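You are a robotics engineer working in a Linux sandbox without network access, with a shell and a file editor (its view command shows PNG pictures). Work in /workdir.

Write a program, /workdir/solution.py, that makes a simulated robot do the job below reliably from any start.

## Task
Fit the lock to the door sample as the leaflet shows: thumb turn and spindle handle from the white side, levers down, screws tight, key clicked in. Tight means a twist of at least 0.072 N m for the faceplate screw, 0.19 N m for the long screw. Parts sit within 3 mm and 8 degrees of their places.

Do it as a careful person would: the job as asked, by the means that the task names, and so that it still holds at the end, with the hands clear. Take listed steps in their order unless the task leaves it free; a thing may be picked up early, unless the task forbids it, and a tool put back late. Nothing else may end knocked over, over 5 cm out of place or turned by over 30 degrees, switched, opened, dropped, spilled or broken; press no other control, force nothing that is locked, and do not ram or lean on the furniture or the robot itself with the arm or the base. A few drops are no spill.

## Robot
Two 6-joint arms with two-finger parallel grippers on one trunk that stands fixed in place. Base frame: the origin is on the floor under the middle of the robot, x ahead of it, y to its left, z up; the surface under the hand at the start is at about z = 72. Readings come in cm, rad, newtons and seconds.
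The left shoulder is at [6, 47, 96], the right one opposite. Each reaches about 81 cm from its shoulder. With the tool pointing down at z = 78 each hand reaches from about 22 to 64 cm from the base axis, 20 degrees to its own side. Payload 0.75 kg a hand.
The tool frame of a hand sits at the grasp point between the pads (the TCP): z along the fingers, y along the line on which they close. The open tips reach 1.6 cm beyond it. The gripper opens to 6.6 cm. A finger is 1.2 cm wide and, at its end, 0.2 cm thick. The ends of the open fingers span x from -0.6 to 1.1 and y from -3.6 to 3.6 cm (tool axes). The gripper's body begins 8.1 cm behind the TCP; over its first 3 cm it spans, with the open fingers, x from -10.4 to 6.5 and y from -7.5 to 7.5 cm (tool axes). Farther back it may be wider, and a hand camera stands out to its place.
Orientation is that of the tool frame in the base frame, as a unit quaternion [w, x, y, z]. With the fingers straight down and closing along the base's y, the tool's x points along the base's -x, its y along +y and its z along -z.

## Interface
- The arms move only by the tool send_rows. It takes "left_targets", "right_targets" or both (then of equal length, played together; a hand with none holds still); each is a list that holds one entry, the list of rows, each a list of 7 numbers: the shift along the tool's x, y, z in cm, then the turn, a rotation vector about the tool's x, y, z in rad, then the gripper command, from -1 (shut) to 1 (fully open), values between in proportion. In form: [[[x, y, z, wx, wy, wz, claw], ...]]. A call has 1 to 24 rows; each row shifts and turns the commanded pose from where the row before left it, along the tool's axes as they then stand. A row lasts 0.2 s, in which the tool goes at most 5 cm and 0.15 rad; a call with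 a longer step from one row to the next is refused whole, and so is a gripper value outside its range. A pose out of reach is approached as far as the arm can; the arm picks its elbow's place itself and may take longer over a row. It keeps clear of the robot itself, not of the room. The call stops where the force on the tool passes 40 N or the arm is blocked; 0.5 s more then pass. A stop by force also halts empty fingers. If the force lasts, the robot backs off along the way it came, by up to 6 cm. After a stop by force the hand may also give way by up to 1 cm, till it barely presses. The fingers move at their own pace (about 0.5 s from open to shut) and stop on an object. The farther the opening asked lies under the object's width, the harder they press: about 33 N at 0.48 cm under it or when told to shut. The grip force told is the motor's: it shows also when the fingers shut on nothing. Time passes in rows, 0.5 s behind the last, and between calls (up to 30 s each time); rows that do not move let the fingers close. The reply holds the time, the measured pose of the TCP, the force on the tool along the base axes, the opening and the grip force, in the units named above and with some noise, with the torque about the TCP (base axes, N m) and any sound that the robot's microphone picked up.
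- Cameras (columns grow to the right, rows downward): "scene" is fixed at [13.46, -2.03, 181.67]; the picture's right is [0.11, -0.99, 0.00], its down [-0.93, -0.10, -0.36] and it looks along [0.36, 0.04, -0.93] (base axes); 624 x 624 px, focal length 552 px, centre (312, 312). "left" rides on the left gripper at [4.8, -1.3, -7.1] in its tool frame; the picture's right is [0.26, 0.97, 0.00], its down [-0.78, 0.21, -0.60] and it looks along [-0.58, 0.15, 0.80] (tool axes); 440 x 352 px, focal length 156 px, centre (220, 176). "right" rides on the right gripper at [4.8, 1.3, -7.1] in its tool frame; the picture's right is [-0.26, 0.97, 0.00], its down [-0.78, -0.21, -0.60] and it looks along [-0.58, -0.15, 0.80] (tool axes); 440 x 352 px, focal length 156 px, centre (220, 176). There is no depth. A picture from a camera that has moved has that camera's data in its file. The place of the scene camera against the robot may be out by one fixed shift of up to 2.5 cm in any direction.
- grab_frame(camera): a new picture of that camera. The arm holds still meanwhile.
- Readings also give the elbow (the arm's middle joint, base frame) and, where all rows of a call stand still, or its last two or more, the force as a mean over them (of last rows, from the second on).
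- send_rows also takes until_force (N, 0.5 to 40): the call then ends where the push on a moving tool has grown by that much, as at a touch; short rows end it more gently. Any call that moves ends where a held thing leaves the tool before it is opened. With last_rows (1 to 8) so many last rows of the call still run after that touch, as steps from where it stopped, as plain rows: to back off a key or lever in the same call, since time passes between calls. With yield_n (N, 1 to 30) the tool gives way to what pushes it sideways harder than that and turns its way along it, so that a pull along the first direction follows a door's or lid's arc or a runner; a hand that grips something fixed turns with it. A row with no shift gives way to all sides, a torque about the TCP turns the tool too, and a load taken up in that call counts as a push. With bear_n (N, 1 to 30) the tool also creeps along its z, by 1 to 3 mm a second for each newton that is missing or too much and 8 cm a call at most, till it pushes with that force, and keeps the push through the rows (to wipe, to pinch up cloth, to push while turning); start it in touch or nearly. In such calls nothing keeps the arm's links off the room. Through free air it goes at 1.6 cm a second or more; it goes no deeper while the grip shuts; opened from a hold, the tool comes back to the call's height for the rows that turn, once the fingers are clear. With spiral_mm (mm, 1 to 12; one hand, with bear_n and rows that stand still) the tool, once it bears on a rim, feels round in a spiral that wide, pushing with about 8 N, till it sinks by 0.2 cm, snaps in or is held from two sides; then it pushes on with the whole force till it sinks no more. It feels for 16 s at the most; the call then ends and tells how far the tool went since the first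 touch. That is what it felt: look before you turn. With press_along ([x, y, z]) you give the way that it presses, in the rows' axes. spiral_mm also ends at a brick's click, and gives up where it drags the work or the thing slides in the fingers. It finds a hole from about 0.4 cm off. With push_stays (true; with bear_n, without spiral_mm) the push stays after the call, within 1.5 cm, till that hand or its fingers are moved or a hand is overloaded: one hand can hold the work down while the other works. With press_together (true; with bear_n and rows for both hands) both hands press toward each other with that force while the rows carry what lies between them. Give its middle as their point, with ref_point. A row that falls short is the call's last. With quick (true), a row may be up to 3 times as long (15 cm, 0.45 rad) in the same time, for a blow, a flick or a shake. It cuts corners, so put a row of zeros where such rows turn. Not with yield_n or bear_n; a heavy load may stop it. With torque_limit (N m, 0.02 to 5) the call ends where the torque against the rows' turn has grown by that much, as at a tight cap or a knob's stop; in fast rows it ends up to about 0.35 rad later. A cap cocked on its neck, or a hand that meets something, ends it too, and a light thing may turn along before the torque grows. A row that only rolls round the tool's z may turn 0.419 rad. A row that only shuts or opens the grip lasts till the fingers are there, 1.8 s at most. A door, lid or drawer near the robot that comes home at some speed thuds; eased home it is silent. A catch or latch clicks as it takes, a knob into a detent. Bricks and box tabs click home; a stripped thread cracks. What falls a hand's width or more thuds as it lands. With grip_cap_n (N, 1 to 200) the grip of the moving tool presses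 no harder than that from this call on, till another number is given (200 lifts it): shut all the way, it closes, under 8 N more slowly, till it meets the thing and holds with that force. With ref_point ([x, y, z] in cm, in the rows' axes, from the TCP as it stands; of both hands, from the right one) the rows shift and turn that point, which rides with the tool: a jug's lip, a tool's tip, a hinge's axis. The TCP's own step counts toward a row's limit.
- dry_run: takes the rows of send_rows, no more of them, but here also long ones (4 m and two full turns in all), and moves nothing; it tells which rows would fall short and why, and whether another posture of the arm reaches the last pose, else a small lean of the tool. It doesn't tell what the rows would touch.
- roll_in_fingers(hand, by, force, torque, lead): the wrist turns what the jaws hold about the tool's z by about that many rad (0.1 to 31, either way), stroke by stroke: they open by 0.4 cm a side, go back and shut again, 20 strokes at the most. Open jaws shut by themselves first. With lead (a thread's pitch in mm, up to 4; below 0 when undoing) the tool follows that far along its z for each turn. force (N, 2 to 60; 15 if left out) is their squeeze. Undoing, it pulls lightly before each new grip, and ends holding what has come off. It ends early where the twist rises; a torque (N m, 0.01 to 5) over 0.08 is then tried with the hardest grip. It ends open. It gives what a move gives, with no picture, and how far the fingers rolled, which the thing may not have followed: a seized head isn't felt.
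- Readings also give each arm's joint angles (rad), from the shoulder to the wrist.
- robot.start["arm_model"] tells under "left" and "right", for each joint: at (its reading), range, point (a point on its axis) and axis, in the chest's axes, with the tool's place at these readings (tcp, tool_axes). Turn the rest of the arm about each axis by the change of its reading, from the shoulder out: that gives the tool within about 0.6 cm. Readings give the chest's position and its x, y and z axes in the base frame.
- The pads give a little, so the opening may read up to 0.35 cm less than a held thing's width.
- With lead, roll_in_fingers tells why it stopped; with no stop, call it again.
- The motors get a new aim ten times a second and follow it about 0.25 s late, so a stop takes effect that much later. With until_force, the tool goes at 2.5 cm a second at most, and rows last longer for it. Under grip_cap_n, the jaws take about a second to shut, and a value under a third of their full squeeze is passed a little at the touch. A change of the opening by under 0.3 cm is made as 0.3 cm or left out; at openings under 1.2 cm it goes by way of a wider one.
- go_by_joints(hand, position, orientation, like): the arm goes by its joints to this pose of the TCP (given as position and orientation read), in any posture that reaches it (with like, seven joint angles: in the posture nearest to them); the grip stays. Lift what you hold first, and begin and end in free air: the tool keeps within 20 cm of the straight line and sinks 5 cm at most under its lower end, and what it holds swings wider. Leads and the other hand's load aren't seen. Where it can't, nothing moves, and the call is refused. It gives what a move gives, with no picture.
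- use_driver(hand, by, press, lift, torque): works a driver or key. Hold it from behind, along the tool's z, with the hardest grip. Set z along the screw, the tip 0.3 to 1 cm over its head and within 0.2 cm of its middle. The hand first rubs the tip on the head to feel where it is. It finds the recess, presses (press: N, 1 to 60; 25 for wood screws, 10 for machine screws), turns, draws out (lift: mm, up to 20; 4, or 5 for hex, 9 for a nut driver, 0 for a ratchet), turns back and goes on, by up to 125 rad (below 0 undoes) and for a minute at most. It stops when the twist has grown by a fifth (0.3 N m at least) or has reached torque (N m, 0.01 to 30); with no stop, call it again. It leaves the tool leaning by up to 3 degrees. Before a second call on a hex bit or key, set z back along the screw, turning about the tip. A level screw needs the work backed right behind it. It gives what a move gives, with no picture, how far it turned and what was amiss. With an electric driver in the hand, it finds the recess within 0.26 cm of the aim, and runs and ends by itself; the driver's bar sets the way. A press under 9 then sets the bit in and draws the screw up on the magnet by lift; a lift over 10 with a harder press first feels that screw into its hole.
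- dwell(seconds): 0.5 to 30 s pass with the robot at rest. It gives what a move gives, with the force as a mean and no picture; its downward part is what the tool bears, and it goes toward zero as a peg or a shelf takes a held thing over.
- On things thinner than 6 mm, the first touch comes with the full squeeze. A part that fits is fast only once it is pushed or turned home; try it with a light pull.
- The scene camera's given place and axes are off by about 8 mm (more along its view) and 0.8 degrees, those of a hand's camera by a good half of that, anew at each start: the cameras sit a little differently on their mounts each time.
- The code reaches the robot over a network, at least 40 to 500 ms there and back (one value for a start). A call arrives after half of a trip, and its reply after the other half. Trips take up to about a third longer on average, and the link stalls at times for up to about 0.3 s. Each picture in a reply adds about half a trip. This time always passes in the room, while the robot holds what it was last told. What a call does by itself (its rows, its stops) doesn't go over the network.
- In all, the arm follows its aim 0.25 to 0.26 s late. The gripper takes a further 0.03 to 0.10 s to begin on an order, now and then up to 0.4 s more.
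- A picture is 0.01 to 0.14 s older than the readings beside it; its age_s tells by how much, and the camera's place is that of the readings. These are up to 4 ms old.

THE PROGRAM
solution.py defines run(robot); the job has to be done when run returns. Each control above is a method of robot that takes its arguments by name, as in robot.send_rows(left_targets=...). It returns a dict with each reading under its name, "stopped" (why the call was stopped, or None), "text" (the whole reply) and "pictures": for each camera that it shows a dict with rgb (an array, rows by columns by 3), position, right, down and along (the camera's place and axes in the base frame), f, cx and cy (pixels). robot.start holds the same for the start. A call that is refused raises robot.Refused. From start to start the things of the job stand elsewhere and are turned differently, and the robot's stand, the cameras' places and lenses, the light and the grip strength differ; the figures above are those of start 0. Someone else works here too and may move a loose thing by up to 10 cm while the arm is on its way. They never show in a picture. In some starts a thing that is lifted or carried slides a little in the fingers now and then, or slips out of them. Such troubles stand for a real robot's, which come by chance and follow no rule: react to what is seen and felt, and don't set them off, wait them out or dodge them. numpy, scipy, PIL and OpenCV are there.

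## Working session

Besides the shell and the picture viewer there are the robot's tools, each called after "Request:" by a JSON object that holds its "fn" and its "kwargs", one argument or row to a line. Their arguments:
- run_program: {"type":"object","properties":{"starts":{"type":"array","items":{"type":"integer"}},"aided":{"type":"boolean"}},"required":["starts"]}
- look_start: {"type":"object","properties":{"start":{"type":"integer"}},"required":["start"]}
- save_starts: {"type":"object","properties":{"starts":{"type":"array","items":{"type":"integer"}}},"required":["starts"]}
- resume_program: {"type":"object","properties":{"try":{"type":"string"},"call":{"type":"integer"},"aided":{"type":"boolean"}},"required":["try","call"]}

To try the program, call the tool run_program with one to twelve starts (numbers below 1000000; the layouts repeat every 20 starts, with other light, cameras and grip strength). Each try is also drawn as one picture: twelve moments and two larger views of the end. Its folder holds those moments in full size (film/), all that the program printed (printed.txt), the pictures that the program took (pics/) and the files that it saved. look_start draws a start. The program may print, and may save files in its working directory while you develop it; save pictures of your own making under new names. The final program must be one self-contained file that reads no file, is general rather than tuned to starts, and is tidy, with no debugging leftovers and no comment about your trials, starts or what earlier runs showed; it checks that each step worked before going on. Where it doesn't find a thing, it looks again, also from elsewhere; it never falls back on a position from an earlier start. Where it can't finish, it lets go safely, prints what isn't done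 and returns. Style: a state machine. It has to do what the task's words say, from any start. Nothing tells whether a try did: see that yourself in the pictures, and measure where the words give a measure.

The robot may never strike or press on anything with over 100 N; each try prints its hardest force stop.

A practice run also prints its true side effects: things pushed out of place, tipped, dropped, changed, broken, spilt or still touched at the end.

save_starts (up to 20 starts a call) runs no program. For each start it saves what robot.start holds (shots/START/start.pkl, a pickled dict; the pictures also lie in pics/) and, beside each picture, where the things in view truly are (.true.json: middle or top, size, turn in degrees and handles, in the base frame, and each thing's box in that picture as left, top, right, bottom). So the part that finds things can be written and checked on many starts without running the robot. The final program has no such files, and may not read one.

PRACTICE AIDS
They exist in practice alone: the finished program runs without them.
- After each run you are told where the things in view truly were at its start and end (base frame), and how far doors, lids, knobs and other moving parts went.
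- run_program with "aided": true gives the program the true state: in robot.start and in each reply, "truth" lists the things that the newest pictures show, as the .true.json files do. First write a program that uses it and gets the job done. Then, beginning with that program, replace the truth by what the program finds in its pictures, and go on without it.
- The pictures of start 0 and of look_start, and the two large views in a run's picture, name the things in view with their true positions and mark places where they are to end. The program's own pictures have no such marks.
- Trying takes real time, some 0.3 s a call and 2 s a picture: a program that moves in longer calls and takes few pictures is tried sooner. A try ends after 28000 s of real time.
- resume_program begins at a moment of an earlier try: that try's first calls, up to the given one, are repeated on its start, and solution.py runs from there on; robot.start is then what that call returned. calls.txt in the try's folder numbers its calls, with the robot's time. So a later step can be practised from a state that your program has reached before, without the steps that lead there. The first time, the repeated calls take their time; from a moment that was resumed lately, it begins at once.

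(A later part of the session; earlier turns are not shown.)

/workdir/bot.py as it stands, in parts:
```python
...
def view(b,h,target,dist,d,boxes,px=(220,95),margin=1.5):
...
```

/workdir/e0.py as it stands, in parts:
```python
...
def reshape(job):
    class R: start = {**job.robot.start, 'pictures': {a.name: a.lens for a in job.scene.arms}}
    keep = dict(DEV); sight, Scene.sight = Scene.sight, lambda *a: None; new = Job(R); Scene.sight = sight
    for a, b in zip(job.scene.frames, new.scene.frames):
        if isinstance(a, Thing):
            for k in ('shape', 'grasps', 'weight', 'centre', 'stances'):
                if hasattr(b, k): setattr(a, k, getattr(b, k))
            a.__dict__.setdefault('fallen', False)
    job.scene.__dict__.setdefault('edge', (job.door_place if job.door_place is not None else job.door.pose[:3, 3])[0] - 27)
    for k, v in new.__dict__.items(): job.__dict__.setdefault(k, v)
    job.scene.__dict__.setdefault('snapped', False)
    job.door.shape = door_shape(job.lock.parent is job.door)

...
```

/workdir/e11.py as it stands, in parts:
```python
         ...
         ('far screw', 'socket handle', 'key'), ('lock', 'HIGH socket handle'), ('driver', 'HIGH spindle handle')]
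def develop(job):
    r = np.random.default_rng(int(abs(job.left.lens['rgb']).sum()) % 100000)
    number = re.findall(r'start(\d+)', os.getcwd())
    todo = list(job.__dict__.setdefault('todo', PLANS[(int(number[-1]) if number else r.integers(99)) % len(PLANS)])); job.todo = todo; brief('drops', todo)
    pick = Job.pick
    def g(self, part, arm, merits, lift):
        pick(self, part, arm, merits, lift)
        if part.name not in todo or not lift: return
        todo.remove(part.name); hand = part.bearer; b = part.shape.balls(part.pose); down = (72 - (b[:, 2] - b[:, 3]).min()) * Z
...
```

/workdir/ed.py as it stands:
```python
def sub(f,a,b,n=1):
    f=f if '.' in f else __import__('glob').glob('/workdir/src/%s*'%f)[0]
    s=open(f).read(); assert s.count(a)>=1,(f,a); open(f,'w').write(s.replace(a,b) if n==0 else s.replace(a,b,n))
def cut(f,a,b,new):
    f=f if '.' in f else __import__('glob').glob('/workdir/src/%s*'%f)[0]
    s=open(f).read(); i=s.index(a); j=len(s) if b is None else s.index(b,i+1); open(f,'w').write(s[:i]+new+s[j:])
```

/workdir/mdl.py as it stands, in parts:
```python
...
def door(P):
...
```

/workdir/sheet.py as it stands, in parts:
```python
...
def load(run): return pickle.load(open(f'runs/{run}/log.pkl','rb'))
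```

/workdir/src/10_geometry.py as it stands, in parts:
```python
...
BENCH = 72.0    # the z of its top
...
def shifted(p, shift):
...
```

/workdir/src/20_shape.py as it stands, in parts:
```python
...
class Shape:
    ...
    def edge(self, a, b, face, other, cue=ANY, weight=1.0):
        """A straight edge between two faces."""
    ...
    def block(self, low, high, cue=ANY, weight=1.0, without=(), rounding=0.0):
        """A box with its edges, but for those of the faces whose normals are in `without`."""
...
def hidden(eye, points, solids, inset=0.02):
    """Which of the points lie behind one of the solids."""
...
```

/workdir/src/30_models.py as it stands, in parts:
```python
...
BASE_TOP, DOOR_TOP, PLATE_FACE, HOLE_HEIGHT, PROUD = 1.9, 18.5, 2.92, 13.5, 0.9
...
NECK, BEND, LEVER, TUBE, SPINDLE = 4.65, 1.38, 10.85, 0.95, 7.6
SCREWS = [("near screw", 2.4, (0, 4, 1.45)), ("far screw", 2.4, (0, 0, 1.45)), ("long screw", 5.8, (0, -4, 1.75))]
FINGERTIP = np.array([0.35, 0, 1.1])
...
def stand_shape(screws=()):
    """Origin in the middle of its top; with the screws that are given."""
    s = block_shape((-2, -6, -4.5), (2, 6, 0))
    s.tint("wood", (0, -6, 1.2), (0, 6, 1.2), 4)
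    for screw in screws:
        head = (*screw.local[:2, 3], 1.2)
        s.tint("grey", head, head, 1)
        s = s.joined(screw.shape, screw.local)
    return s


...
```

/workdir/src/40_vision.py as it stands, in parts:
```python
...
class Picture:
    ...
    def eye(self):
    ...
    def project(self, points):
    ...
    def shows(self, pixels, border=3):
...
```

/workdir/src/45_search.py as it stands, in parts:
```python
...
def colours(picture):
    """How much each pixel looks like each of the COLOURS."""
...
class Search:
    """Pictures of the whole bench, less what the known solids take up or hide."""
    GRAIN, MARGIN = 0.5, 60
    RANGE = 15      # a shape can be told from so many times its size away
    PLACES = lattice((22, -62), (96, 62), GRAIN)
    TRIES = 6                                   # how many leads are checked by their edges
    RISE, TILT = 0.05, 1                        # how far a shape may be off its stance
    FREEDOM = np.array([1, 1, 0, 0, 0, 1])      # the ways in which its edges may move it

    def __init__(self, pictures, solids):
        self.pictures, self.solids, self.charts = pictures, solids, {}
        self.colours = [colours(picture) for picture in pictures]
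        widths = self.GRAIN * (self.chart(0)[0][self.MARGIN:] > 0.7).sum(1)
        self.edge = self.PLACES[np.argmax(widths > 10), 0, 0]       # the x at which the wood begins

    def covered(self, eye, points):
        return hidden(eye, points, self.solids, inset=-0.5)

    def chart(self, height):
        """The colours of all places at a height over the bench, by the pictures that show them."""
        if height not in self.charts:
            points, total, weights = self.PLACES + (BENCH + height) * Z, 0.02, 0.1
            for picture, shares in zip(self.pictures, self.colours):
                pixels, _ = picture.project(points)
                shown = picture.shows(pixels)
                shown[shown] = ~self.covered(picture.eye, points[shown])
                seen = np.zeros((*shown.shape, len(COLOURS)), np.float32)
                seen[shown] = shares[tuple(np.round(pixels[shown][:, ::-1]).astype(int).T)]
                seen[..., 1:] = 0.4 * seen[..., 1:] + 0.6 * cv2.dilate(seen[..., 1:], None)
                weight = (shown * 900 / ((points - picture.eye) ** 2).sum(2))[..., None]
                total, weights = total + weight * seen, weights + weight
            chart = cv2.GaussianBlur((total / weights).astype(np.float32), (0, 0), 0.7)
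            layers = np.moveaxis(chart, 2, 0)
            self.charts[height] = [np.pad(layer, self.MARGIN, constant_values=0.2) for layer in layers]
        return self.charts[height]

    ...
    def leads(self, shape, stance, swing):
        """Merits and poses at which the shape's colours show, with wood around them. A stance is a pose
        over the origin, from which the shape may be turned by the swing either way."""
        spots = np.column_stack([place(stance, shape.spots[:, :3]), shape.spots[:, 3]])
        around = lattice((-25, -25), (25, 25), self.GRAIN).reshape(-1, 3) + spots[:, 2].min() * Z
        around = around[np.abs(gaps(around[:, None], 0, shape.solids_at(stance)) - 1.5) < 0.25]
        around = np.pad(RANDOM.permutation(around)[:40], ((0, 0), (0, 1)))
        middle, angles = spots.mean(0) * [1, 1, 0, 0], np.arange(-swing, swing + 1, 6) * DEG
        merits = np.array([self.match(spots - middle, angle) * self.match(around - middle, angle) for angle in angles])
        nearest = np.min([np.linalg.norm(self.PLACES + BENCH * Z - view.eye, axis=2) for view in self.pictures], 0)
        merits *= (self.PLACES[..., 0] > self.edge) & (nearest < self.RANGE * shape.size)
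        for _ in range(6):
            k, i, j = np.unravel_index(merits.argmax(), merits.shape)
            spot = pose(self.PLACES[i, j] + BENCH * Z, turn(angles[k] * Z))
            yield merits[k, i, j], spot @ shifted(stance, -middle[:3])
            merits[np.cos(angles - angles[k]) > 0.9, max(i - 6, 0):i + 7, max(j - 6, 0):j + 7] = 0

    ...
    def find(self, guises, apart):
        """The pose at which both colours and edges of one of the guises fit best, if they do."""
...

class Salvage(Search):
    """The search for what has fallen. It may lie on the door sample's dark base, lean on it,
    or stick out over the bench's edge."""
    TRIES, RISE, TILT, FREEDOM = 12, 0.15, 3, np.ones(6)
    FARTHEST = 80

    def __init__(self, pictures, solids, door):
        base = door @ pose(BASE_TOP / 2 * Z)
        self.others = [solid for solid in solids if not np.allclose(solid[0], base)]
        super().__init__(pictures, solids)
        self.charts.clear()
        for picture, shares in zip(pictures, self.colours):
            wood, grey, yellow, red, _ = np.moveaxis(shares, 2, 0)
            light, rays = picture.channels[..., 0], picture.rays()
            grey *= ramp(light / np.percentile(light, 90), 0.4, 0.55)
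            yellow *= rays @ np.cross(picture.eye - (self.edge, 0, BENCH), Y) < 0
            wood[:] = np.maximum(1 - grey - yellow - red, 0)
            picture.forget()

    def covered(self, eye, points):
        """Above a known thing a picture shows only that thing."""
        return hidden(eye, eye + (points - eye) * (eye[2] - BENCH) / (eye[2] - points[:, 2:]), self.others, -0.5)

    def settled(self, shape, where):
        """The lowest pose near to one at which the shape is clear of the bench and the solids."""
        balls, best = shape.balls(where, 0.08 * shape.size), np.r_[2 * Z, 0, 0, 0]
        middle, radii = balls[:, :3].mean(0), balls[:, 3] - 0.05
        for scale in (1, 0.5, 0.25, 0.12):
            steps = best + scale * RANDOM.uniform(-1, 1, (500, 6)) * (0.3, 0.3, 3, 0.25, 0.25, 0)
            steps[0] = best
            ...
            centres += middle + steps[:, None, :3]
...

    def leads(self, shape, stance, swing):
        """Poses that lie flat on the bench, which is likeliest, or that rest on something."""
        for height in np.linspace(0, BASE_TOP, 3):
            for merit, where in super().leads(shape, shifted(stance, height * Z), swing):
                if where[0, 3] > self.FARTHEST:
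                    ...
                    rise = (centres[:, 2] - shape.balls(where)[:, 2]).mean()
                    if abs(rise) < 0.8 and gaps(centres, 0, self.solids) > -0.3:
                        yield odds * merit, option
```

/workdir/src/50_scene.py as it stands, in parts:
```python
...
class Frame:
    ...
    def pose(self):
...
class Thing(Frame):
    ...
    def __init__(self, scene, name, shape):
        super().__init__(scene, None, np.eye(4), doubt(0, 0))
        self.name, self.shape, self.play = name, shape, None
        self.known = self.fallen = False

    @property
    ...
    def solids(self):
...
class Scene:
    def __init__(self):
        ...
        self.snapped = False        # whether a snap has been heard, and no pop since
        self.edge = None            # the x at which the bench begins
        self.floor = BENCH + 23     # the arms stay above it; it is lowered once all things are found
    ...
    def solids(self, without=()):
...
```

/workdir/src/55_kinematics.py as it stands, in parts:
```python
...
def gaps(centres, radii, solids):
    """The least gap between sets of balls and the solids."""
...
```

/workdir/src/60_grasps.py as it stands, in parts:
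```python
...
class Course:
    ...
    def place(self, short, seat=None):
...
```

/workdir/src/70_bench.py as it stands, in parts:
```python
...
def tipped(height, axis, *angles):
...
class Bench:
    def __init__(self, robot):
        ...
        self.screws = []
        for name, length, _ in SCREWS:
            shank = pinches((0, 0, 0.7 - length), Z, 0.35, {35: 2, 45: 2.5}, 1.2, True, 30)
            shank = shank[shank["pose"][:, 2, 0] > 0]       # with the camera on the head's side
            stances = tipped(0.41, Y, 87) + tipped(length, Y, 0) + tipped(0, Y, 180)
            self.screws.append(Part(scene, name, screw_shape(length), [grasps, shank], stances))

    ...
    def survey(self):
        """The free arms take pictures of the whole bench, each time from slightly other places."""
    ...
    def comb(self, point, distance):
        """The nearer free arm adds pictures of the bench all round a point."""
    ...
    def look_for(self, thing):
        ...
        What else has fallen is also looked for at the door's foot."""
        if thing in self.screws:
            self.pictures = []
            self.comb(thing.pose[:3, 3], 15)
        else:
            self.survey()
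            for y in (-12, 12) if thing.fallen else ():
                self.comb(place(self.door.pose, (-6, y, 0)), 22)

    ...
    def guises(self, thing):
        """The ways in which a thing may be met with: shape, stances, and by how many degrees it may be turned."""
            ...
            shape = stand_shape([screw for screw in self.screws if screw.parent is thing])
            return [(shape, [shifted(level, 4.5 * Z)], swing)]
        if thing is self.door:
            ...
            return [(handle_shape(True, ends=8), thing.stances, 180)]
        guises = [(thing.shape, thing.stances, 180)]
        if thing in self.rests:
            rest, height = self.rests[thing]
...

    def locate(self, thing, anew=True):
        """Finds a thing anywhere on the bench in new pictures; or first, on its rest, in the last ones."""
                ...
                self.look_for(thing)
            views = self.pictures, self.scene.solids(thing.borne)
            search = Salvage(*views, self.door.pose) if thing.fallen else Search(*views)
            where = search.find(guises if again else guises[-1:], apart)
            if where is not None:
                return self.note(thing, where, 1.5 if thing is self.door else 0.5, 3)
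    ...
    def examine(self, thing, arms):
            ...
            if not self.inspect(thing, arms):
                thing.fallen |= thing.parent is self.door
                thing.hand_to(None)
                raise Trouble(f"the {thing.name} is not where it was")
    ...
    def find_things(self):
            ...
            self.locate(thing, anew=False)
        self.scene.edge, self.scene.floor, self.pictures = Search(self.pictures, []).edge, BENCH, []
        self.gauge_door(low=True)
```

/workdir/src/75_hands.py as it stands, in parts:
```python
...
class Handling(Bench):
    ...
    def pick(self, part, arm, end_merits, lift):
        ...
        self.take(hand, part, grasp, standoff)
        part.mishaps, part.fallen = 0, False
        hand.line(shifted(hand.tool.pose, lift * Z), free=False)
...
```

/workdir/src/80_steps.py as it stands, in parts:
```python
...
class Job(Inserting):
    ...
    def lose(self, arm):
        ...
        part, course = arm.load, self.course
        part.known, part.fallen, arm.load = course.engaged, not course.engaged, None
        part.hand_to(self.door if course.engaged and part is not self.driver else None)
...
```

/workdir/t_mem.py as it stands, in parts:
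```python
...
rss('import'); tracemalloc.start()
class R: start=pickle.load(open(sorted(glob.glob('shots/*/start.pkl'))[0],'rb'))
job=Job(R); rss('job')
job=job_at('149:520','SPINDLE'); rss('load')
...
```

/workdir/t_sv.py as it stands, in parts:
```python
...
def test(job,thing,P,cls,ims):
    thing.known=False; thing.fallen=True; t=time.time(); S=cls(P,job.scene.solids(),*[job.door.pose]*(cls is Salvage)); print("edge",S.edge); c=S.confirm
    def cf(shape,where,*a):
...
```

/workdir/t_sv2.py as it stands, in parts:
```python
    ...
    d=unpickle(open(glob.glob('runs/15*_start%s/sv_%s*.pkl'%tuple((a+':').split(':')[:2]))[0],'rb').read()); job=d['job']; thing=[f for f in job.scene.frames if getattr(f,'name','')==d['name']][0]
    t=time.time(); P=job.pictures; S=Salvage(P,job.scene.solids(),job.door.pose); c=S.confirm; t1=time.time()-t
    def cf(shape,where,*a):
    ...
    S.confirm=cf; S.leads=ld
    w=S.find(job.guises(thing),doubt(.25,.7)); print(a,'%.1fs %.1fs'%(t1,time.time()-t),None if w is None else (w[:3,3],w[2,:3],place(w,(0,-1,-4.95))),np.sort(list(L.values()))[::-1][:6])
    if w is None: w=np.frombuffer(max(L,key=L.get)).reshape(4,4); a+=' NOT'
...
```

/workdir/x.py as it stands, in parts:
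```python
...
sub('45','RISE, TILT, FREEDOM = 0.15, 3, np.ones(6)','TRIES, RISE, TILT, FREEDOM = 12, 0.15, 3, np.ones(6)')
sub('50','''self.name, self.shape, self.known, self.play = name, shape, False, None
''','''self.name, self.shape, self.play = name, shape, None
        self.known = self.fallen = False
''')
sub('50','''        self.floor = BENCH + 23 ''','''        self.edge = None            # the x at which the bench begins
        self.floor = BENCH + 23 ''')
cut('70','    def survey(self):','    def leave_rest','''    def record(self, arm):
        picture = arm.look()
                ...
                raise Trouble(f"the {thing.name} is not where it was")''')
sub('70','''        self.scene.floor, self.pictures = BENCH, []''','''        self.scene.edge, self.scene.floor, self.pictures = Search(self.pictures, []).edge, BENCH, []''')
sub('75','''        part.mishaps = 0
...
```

```bash
cd /workdir; grep -B12 -A8 "no free way" runs/151_start614/full.txt | cut -c1-200 | head -40; grep -A14 "dropped driver" runs/151_start608/full.txt | cut -c1-260; grep -n "force on the tool\|stopped" runs/151_start608/full.txt | cut -c1-300; tail -qn1 runs/151*/full.txt; ls runs/151*/sv_*
```

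```text
  [547] heard: click
 press -0.19@2(-0,-0) -0.29@4(-0,-0) -0.41@7(0,-1) -0.59@10(0,-1) -0.71@13(0,-1)
 press -0.71@16(0,-0) -0.71@16(0,-1)
 draw_bit -0.69@0(-1,-0) -0.04@0(1,-3)
== STOW_AGAIN  call 553  t=1085.5  cpu 110
 enter [-0.    0.1  -0.13] [0.02 0.09 0.49] -37/10u
 slide 5.63@0(0,-0) 5.42@0(1,-1) 5.27@1(1,-1) 5.19@1(1,-0) 4.90@2(1,-0) 4.40@1(1,-1) 3.89@1(1,-0) 3.22@1(-0,0) 2.44@1(-1,-0) 1.21@1(-0,-0) 0.10@0(-0,-0)
== ROOM_FOR_SPINDLE  call 577  t=1118.3  cpu 111
== SPINDLE  call 577  t=1118.3  cpu 111
 took l spindle handle w1.82 -23/90d q[0.1 0.6 1.9 0.1 0.7 0.1]
 took r spindle handle w1.59 100/49u q[0.5 0.5 1.3 0.7 1.2 0.5]
 took l spindle handle w1.66 -74/17u q[0.7 0.6 1.3 1.5 0.5 1.5]
 TROUBLE c622 the right arm finds no free way < travel park fetch fit_level fit_spindle
Could not put the spindle handle in from the white side: the right arm finds no free way
 regain True
 enter [-0.2  -0.1  -0.26] [-0.14  0.05  0.73] -90/35u
 slide 6.34@0(0,1) 5.49@0(0,-0) 4.62@0(1,1) 3.88@0(0,1) 3.04@0(0,1) 2.22@0(0,1) 1.36@0(0,0) 0.55@0(0,0) 0.05@0(1,-0)
 press 0.05@2(1,-0) 0.04@3(1,-1) 0.04@5(1,-1) 0.03@6(1,-1)
 seat [-0.03 -0.03  0.  ] []
 final [ 0.05  0.31 -0.14]
== ROOM_FOR_SOCKET  call 667  t=1285.2  cpu 138
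== SOCKET  call 667  t=1285.2  cpu 138
c249 dropped driver [ 70.7 -37.1  81.5]
 TROUBLE c249 the held thing left the tool < fetch drive
Could not tighten the far faceplate screw: the held thing left the tool
 TROUBLE c252 the left arm finds no place to look from < vantage watch regain recover
  fit100 c254 rl driver 0.60/21 [-0.48 0.33 -3.27 | -0.9 9.8 0.9] chi 2.0 SHIFT(0.45)
 regain True
  [259] stopped in row 5 (right hand): the held thing left the tool; the commanded pose is now the measured one
 TROUBLE c260 stopped in row 5 (right hand): the held thing left the tool; the commanded pose is now the measured one < send follow travel hand_over fetch drive
Could not tighten the far faceplate screw: stopped in row 5 (right hand): the held thing left the tool; the commanded pose is now the measured one
 TROUBLE c381 the driver is nowhere to be seen < locate examine fetch drive
Could not tighten the far faceplate screw: the driver is nowhere to be seen
 found [ 69.8 -36.3  88.5]
 noted driver [ 69.7 -37.   73.6] -11
 took r driver w4.16 -15/12u q[ 0.3  0.8  1.5  1.  -0.7  2.5]
 enter [ 0.03 -0.08 -0.32] [-0.04 -0.04  0.09] -1/12u
45:  [259] stopped in row 5 (right hand): the held thing left the tool; the commanded pose is now the measured one
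46: TROUBLE c260 stopped in row 5 (right hand): the held thing left the tool; the commanded pose is now the measured one < send follow travel hand_over fetch drive
47:Could not tighten the far faceplate screw: stopped in row 5 (right hand): the held thing left the tool; the commanded pose is now the measured one
120:  [995] heard: snap | stopped in row 5 (left hand): the force on the tool passed its limit at 40 N (the readings are from after the stop); the commanded pose is now the measured one
cpu 195 rss 471
cpu 164 rss 429
cpu 134 rss 330
cpu 147 rss 409
cpu 285 rss 487
cpu 83 rss 300
cpu 174 rss 414
runs/151_start608/sv_326.pkl
runs/151_start608/sv_381.pkl
runs/151_start608/sv_444.pkl
runs/151_start608/sv_493.pkl
runs/151_start608/sv_795.pkl
runs/151_start609/sv_199.pkl
runs/151_start609/sv_470.pkl
runs/151_start609/sv_778.pkl
runs/151_start610/sv_447.pkl
runs/151_start610/sv_464.pkl
runs/151_start610/sv_492.pkl
runs/151_start610/sv_506.pkl
runs/151_start610/sv_532.pkl
runs/151_start610/sv_547.pkl
runs/151_start611/sv_665.pkl
runs/151_start612/sv_1035.pkl
runs/151_start612/sv_175.pkl
runs/151_start612/sv_225.pkl
runs/151_start612/sv_286.pkl
runs/151_start612/sv_336.pkl
runs/151_start612/sv_398.pkl
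runs/151_start612/sv_450.pkl
runs/151_start612/sv_510.pkl
runs/151_start612/sv_805.pkl
runs/151_start613/sv_233.pkl
runs/151_start613/sv_266.pkl
runs/151_start613/sv_281.pkl
runs/151_start613/sv_303.pkl
runs/151_start613/sv_316.pkl
runs/151_start613/sv_339.pkl
runs/151_start613/sv_352.pkl
runs/151_start614/sv_188.pkl
runs/151_start614/sv_747.pkl
```

```bash
cd /workdir && cat > /tmp/p8.py <<'EOF'
from ed import *
cut('45','    def __init__(self, pictures, solids):','    def covered(self, eye, points):\n        return hidden','''    def __init__(self, pictures, solids, edge=0.0):
        self.pictures, self.solids, self.edge, self.charts = pictures, solids, edge, {}
        self.colours = [colours(picture) for picture in pictures]

    def bench_edge(self):
        """The x at which the wood begins."""
        widths = self.GRAIN * (self.chart(0)[0][self.MARGIN:] > 0.7).sum(1)
        return self.PLACES[np.argmax(widths > 10), 0, 0]

''')
cut('45','class Salvage','        for picture, shares in zip(pictures, self.colours):','''class Salvage(Search):
    """The search for what has fallen. It may lie on the door sample's dark base or on one of the loose
    wooden blocks, lean on them, or stick out over the bench's edge."""
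    TRIES, RISE, TILT, FREEDOM = 12, 0.15, 3, np.ones(6)
    HEIGHTS, FARTHEST = (0, BASE_TOP / 2, BASE_TOP, STAND_TOP), 80

    def __init__(self, pictures, firm, edge, blocks, door):
        super().__init__(pictures, firm + blocks, edge)
        base = door @ pose(BASE_TOP / 2 * Z)
        self.firm, self.coloured = firm, [solid for solid in firm if not np.allclose(solid[0], base)]
''')
cut('45','        """Above a known thing','\n    def settled','''        """Before a coloured thing a picture tells nothing."""
        ground = eye + (points - eye) * (eye[2] - BENCH) / (eye[2] - points[:, 2:])
        return hidden(eye, ground, self.coloured, inset=-0.5) | hidden(eye, points, self.blocks, inset=0.2)
''')
sub('45','        self.firm, self.coloured = firm, [solid for solid in firm if not np.allclose(solid[0], base)]\n','''        self.firm, self.blocks = firm, blocks
        self.coloured = [solid for solid in firm if not np.allclose(solid[0], base)]
''')
sub('45','for height in np.linspace(0, BASE_TOP, 3):','for height in self.HEIGHTS:')
sub('45','gaps(centres, 0, self.solids) > -0.3','gaps(centres, 0, self.firm) > -0.3')
sub('30','SCREWS = [','STAND_TOP = 4.5\nSCREWS = [')
sub('30','(-2, -6, -4.5)','(-2, -6, -STAND_TOP)')
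sub('70','shifted(level, 4.5 * Z)','shifted(level, STAND_TOP * Z)')
sub('70','for name, length, _ in SCREWS:','for name, length, (_, _, height) in SCREWS:')
sub('70','''            stances = tipped(0.41, Y, 87) + tipped(length, Y, 0) + tipped(0, Y, 180)
''','''            stances = tipped(0.41, Y, 87) + tipped(length, Y, 0) + tipped(0, Y, 180) + tipped(STAND_TOP + height, Y, 0)
''')
cut('70','            views = self.pictures, self.scene','            if where is not None:','''            where = self.search_for(thing).find(guises if again else guises[-1:], apart)
''')
sub('70','    def locate(self','''    def search_for(self, thing):
        scene = self.scene
        if not thing.fallen:
            return Search(self.pictures, scene.solids(thing.borne), scene.edge)
        blocks = [self.stand, *(rest for rest, _ in self.rests.values())]
        loose = [solid for block in blocks for solid in block.solids()]
        return Salvage(self.pictures, scene.solids(blocks), scene.edge, loose, self.door.pose)

    def locate(self''')
sub('70','''        self.survey()
        for thing in (self.leaflet''','''        self.survey()
        self.scene.edge = Search(self.pictures, []).bench_edge()
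        for thing in (self.leaflet''')
sub('70','self.scene.edge, self.scene.floor, self.pictures = Search(self.pictures, []).edge, BENCH, []','self.scene.floor, self.pictures = BENCH, []')
sub('50','self.edge = None            # the x at which the bench begins','self.edge = 0.0             # the x at which the bench begins, once that is seen')
sub('t_sv2.py',"S=Salvage(P,job.scene.solids(),job.door.pose);","job.robot=R; reshape(job); S=job.search_for(thing);")
sub('t_sv2.py',"ims=[]","ims=[]\nclass R: start=pickle.load(open(sorted(glob.glob('shots/*/start.pkl'))[0],'rb'))")
sub('t_sv2.py',"w[2,:3],place(w,(0,-1,-4.95)))","w[2,:3],thing.name)")
sub('t_sv.py',"S=cls(P,job.scene.solids(),*[job.door.pose]*(cls is Salvage));","job.pictures=P; S=job.search_for(thing);")
EOF
PYTHONPATH=. python3 /tmp/p8.py; python3 t_sv2.py a 610:447 610:492 610:532 613:233 613:266 613:303 609:199 609:470 > /tmp/o1 & python3 t_sv2.py b 612:175 612:225 608:326 608:381 614:188 612:805 > /tmp/o2;  wait; cat /tmp/o1 /tmp/o2
```

```text
610:447 0.2s 5.7s None [0.9 0.9 0.9 0.9 0.9 0.9]
610:492 0.2s 6.8s None [0.88 0.88 0.88 0.88 0.88 0.88]
610:532 0.2s 13.5s (array([ 42.45, -31.17,  76.93]), array([-1.  ,  0.06,  0.04]), 'long screw') [0.78 0.78 0.78 0.78 0.78 0.78]
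613:233 0.2s 26.2s (array([ 47.24, -38.15,  78.44]), array([ 0.22, -0.18,  0.96]), 'far screw') [0.77 0.77 0.77 0.77 0.77 0.77]
613:266 0.3s 5.9s (array([ 59.65, -38.78,  72.43]), array([-1.  , -0.07, -0.06]), 'far screw') [0.86 0.86 0.86 0.85 0.85 0.83]
613:303 0.2s 11.8s (array([ 57.41, -29.27,  72.32]), array([-1.  , -0.  ,  0.05]), 'far screw') [0.73 0.71 0.7  0.69 0.69 0.67]
609:199 0.2s 18.2s (array([ 45.48, -28.63,  74.25]), array([-0.02, -0.01,  1.  ]), 'near screw') [1.03 1.02 1.02 1.02 1.02 1.02]
609:470 0.4s 16.4s (array([58.29, 37.92, 74.51]), array([ 0.02, -0.  ,  1.  ]), 'cylinder') [1.23 1.03 1.02 0.99 0.95 0.92]
612:175 0.4s 7.8s (array([41.02, 16.72, 80.38]), array([0.  , 0.01, 1.  ]), 'lock') [0.91 0.57 0.55 0.41 0.28 0.24]
612:225 0.4s 7.9s (array([41.  , 16.67, 80.4 ]), array([0., 0., 1.]), 'lock') [0.91 0.57 0.55 0.37 0.28 0.26]
608:326 0.5s 36.9s (array([ 70.44, -37.44,  72.65]), array([-0.02, -0.04,  1.  ]), 'driver') [0.9  0.87 0.87 0.84 0.77 0.77]
608:381 0.4s 34.0s (array([ 70.44, -37.25,  72.59]), array([-0.02, -0.02,  1.  ]), 'driver') [0.83 0.8  0.79 0.77 0.76 0.72]
614:188 0.5s 11.0s (array([53.25, 23.23, 80.36]), array([0.  , 0.01, 1.  ]), 'lock') [0.88 0.73 0.61 0.55 0.49 0.37]
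612:805 0.4s 13.7s (array([56.72, 24.36, 74.44]), array([ 0.02, -0.  ,  1.  ]), 'cylinder') [1.23 1.02 1.   1.   0.96 0.96]
```

View /workdir/v/a.png

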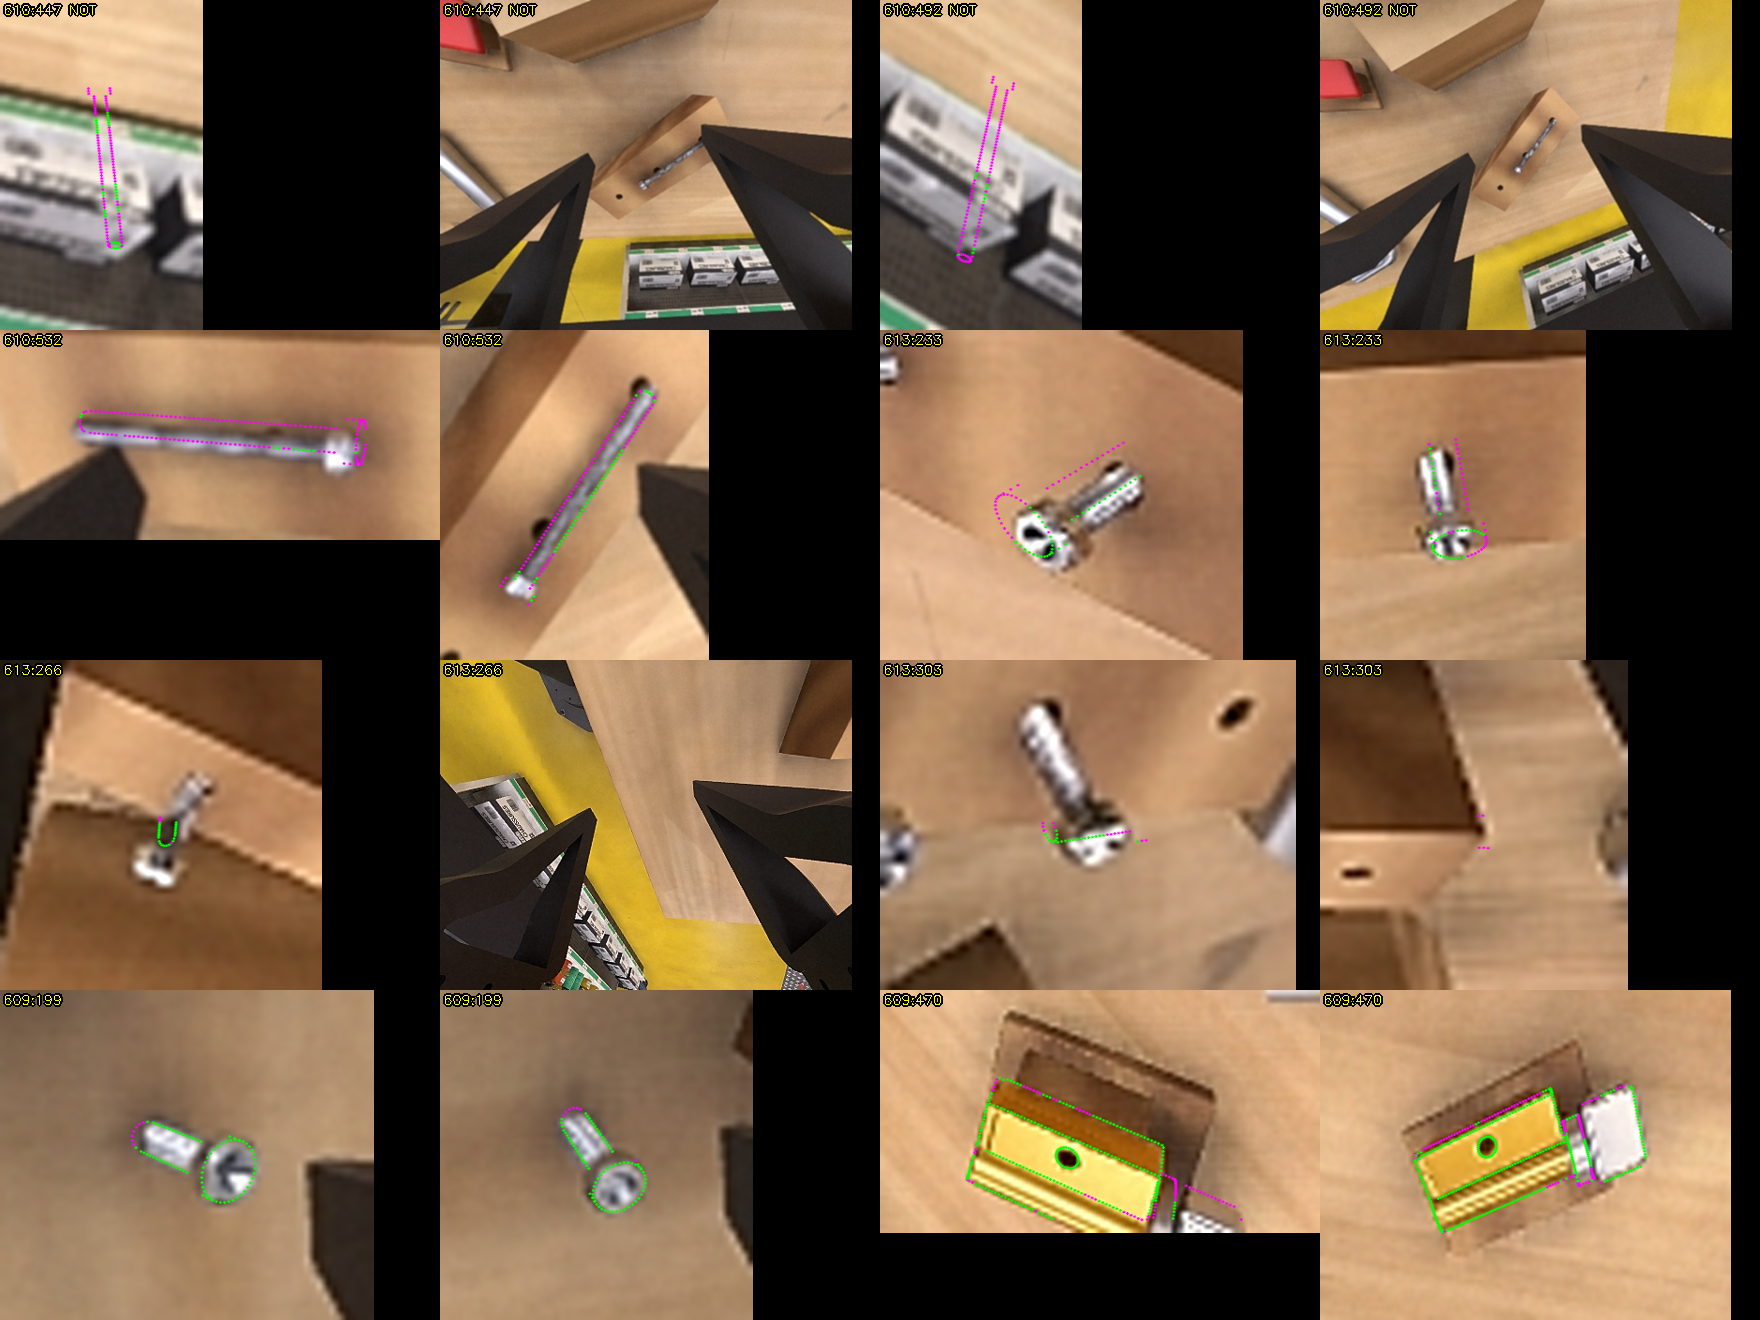

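View /workdir/v/b.png

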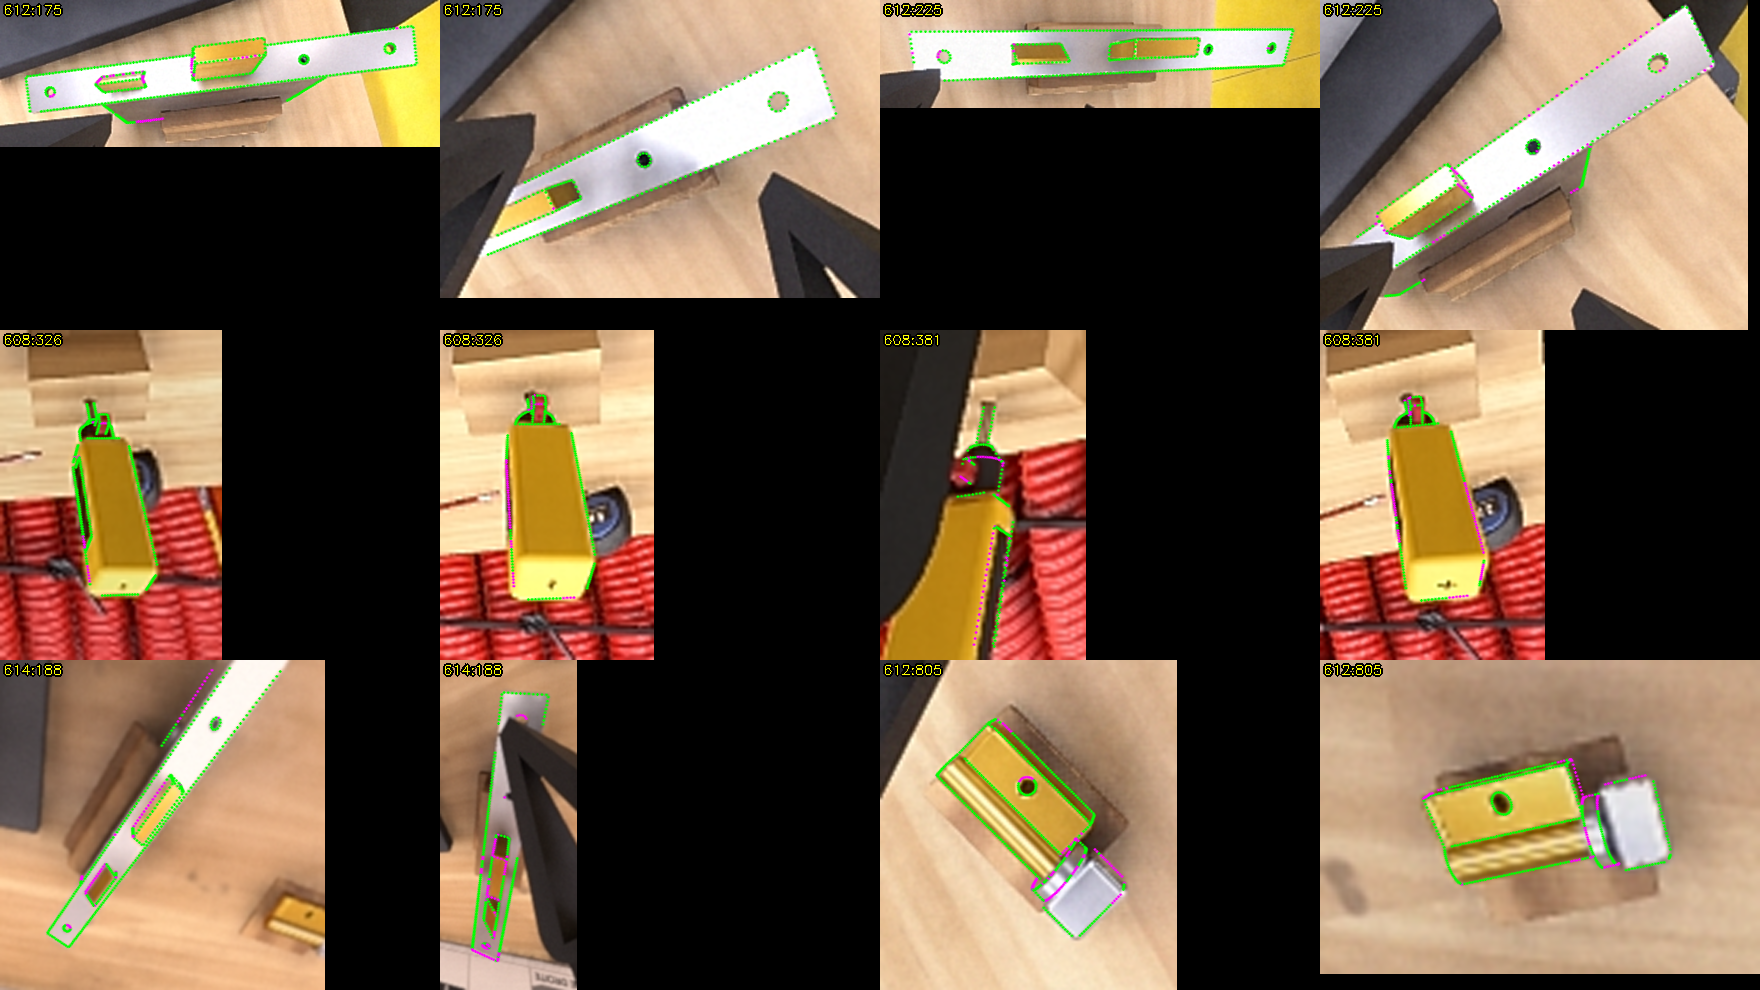

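```bash
cd /workdir && cat > /tmp/p9.py <<'EOF'
from ed import *
sub('45','''        nearest = np.min([np.linalg.norm(self.PLACES + BENCH * Z - view.eye, axis=2) for view in self.pictures], 0)
        merits *= (self.PLACES[..., 0] > self.edge) & (nearest < self.RANGE * shape.size)
''','''        merits *= self.area(shape, spots[:, 2].mean())
''')
sub('45','''    def chart(self, height):''','''    def area(self, shape, height):
        """The places at a height over the bench that enough pictures show from near enough to tell a shape."""
        points = self.PLACES + (BENCH + height) * Z
        views = sum(picture.shows(picture.project(points)[0])
                    & (np.linalg.norm(points - picture.eye, axis=2) < self.RANGE * shape.size)
                    for picture in self.pictures)
        return (views >= self.VIEWS) & (points[..., 0] > self.edge)

    def chart(self, height):''')
sub('45','''    TRIES = 6                                   # how many leads are checked by their edges
''','''    VIEWS = 1                                   # how many pictures must show a place
    TRIES = 6                                   # how many leads are checked by their edges
''')
sub('45','TRIES, RISE, TILT, FREEDOM = 12,','VIEWS, TRIES, RISE, TILT, FREEDOM = 2, 12,')
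sub('70','''        guises = [(thing.shape, thing.stances, 180)]
''','''        if thing in self.screws:
            return [(thing.shape, thing.stances[:1], 180), (thing.shape, thing.stances[1:], 0)]
        guises = [(thing.shape, thing.stances, 180)]
''')
sub('50','''        self.name, self.shape, self.play = name, shape, None
        self.known = self.fallen = False
''','''        self.name, self.shape, self.known, self.play = name, shape, False, None
        self.fall = None        # the pose from which it has fallen, until it is picked up again

    @property
    def fallen(self):
        return self.fall is not None
''')
sub('70','self.comb(thing.pose[:3, 3], 15)','self.comb((thing.fall if thing.fallen else thing.pose)[:3, 3], 15)')
sub('70','''                thing.fallen |= thing.parent is self.door
''','''                if thing.parent is self.door:
                    thing.fall = thing.pose
''')
sub('75','part.mishaps, part.fallen = 0, False','part.mishaps, part.fall = 0, None')
sub('80','part.known, part.fallen, arm.load = course.engaged, not course.engaged, None','part.known, part.fall, arm.load = course.engaged, None if course.engaged else part.pose, None')
sub('e0.py',"a.__dict__.setdefault('fallen', False)","a.__dict__.setdefault('fall', a.pose if a.__dict__.get('fallen') else None)")
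sub('t_sv.py','thing.fallen=True','thing.fall=thing.pose')
EOF
PYTHONPATH=. python3 /tmp/p9.py; python3 t_sv2.py a 610:447 610:464 610:492 610:506 610:532 613:233 609:199 > /tmp/o1 & python3 t_sv2.py b 602 611:665 608:795 614:747 612:1035 > /tmp/o2;  wait; cat /tmp/o1 /tmp/o2; ls t_*.py | tr '\n' ' '
```

```text
610:447 0.2s 39.8s (array([ 42.5 , -31.18,  76.89]), array([-1.  ,  0.07,  0.04]), 'long screw') [0.82 0.8  0.8  0.8  0.78 0.77]
610:464 0.2s 46.5s (array([ 42.61, -31.32,  76.93]), array([-0.96,  0.27,  0.04]), 'long screw') [0.78 0.76 0.74 0.73 0.72 0.61]
610:492 0.2s 40.8s (array([ 46.3 , -36.08,  76.75]), array([-0.95,  0.3 , -0.04]), 'long screw') [0.81 0.81 0.73 0.7  0.69 0.67]
610:506 0.2s 9.8s (array([ 46.09, -35.82,  76.84]), array([-1.  , -0.01,  0.05]), 'long screw') [0.79 0.77 0.63 0.6  0.59 0.55]
610:532 0.2s 11.1s (array([ 42.63, -31.2 ,  77.09]), array([-0.95,  0.31,  0.05]), 'long screw') [0.78 0.76 0.67 0.64 0.61 0.56]
613:233 0.2s 11.4s (array([ 47.61, -37.98,  78.35]), array([-0.34,  0.08,  0.94]), 'far screw') [0.77 0.77 0.74 0.68 0.68 0.68]
609:199 0.2s 4.7s (array([ 45.47, -28.63,  74.25]), array([ 0.  , -0.02,  1.  ]), 'near screw') [1.02 1.02 0.86 0.85 0.85 0.78]
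602 0.3s 28.5s (array([45.97, 15.41, 73.55]), array([0.99, 0.15, 0.07]), 'spindle handle') [0.79 0.7  0.66 0.58 0.54 0.54]
611:665 0.5s 27.6s (array([33.03,  4.46, 72.67]), array([ 1.  , -0.03, -0.01]), 'socket handle') [1.18 0.99 0.84 0.79 0.76 0.75]
608:795 0.5s 30.6s (array([48.35, 14.41, 72.93]), array([-0.98,  0.03, -0.19]), 'spindle handle') [0.79 0.75 0.74 0.73 0.66 0.62]
614:747 0.3s 29.1s (array([37.34, 27.77, 72.62]), array([ 1.  , -0.05,  0.03]), 'socket handle') [1.26 1.05 0.97 0.91 0.88 0.83]
612:1035 0.5s 13.6s (array([38.41, 23.17, 72.77]), array([-1.  ,  0.  , -0.01]), 'spindle handle') [0.82 0.81 0.69 0.68 0.6  0.53]
t_520.py t_a.py t_b.py t_c.py t_co.py t_d.py t_d1.py t_d2.py t_d3.py t_d4.py t_e.py t_f.py t_h.py t_k.py t_k2.py t_k3.py t_k4.py t_k5.py t_l.py t_ld.py t_li.py t_m.py t_mem.py t_mt.py t_p.py t_q.py t_r.py t_s.py t_s2.py t_s5.py t_sn.py t_sv.py t_sv2.py t_sv3.py t_u.py t_v.py t_w.py t_x.py t_z.py 
```

```bash
cd /workdir && sed -e "s/^def develop(job):/def develop(job):\n    DEV['stop'] = {'SET_LONG': 'DRIVE_LONG', 'SET_FAR': 'DRIVE_FAR', 'SET_NEAR': 'SET_FAR'}.get(getattr(job, 'at', 0))/" e11.py > e12.py && python3 mk.py e12.py 151:610:SET_LONG 151:613:SET_FAR && python3 t_u.py; awk 'length>120{print FILENAME": "FNR}' src/*
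```

```text
runs/151_start610 == SET_LONG  call 399  t=877.5  cpu 90
runs/151_start613 == SET_FAR  call 190  t=346.9  cpu 35
method Counted __getattr__
method Pk persistent_id
method Pk reducer_override
def snap
def true_pose
def zoom
local reshape keep
local reshape start
def quiet
arg own_effect self
arg stir self
arg bear self
def __getattr__
def persistent_id
arg persistent_id s
def reducer_override
arg reducer_override s
arg once robot
local once Job
store .persistent_load
store .todo
```

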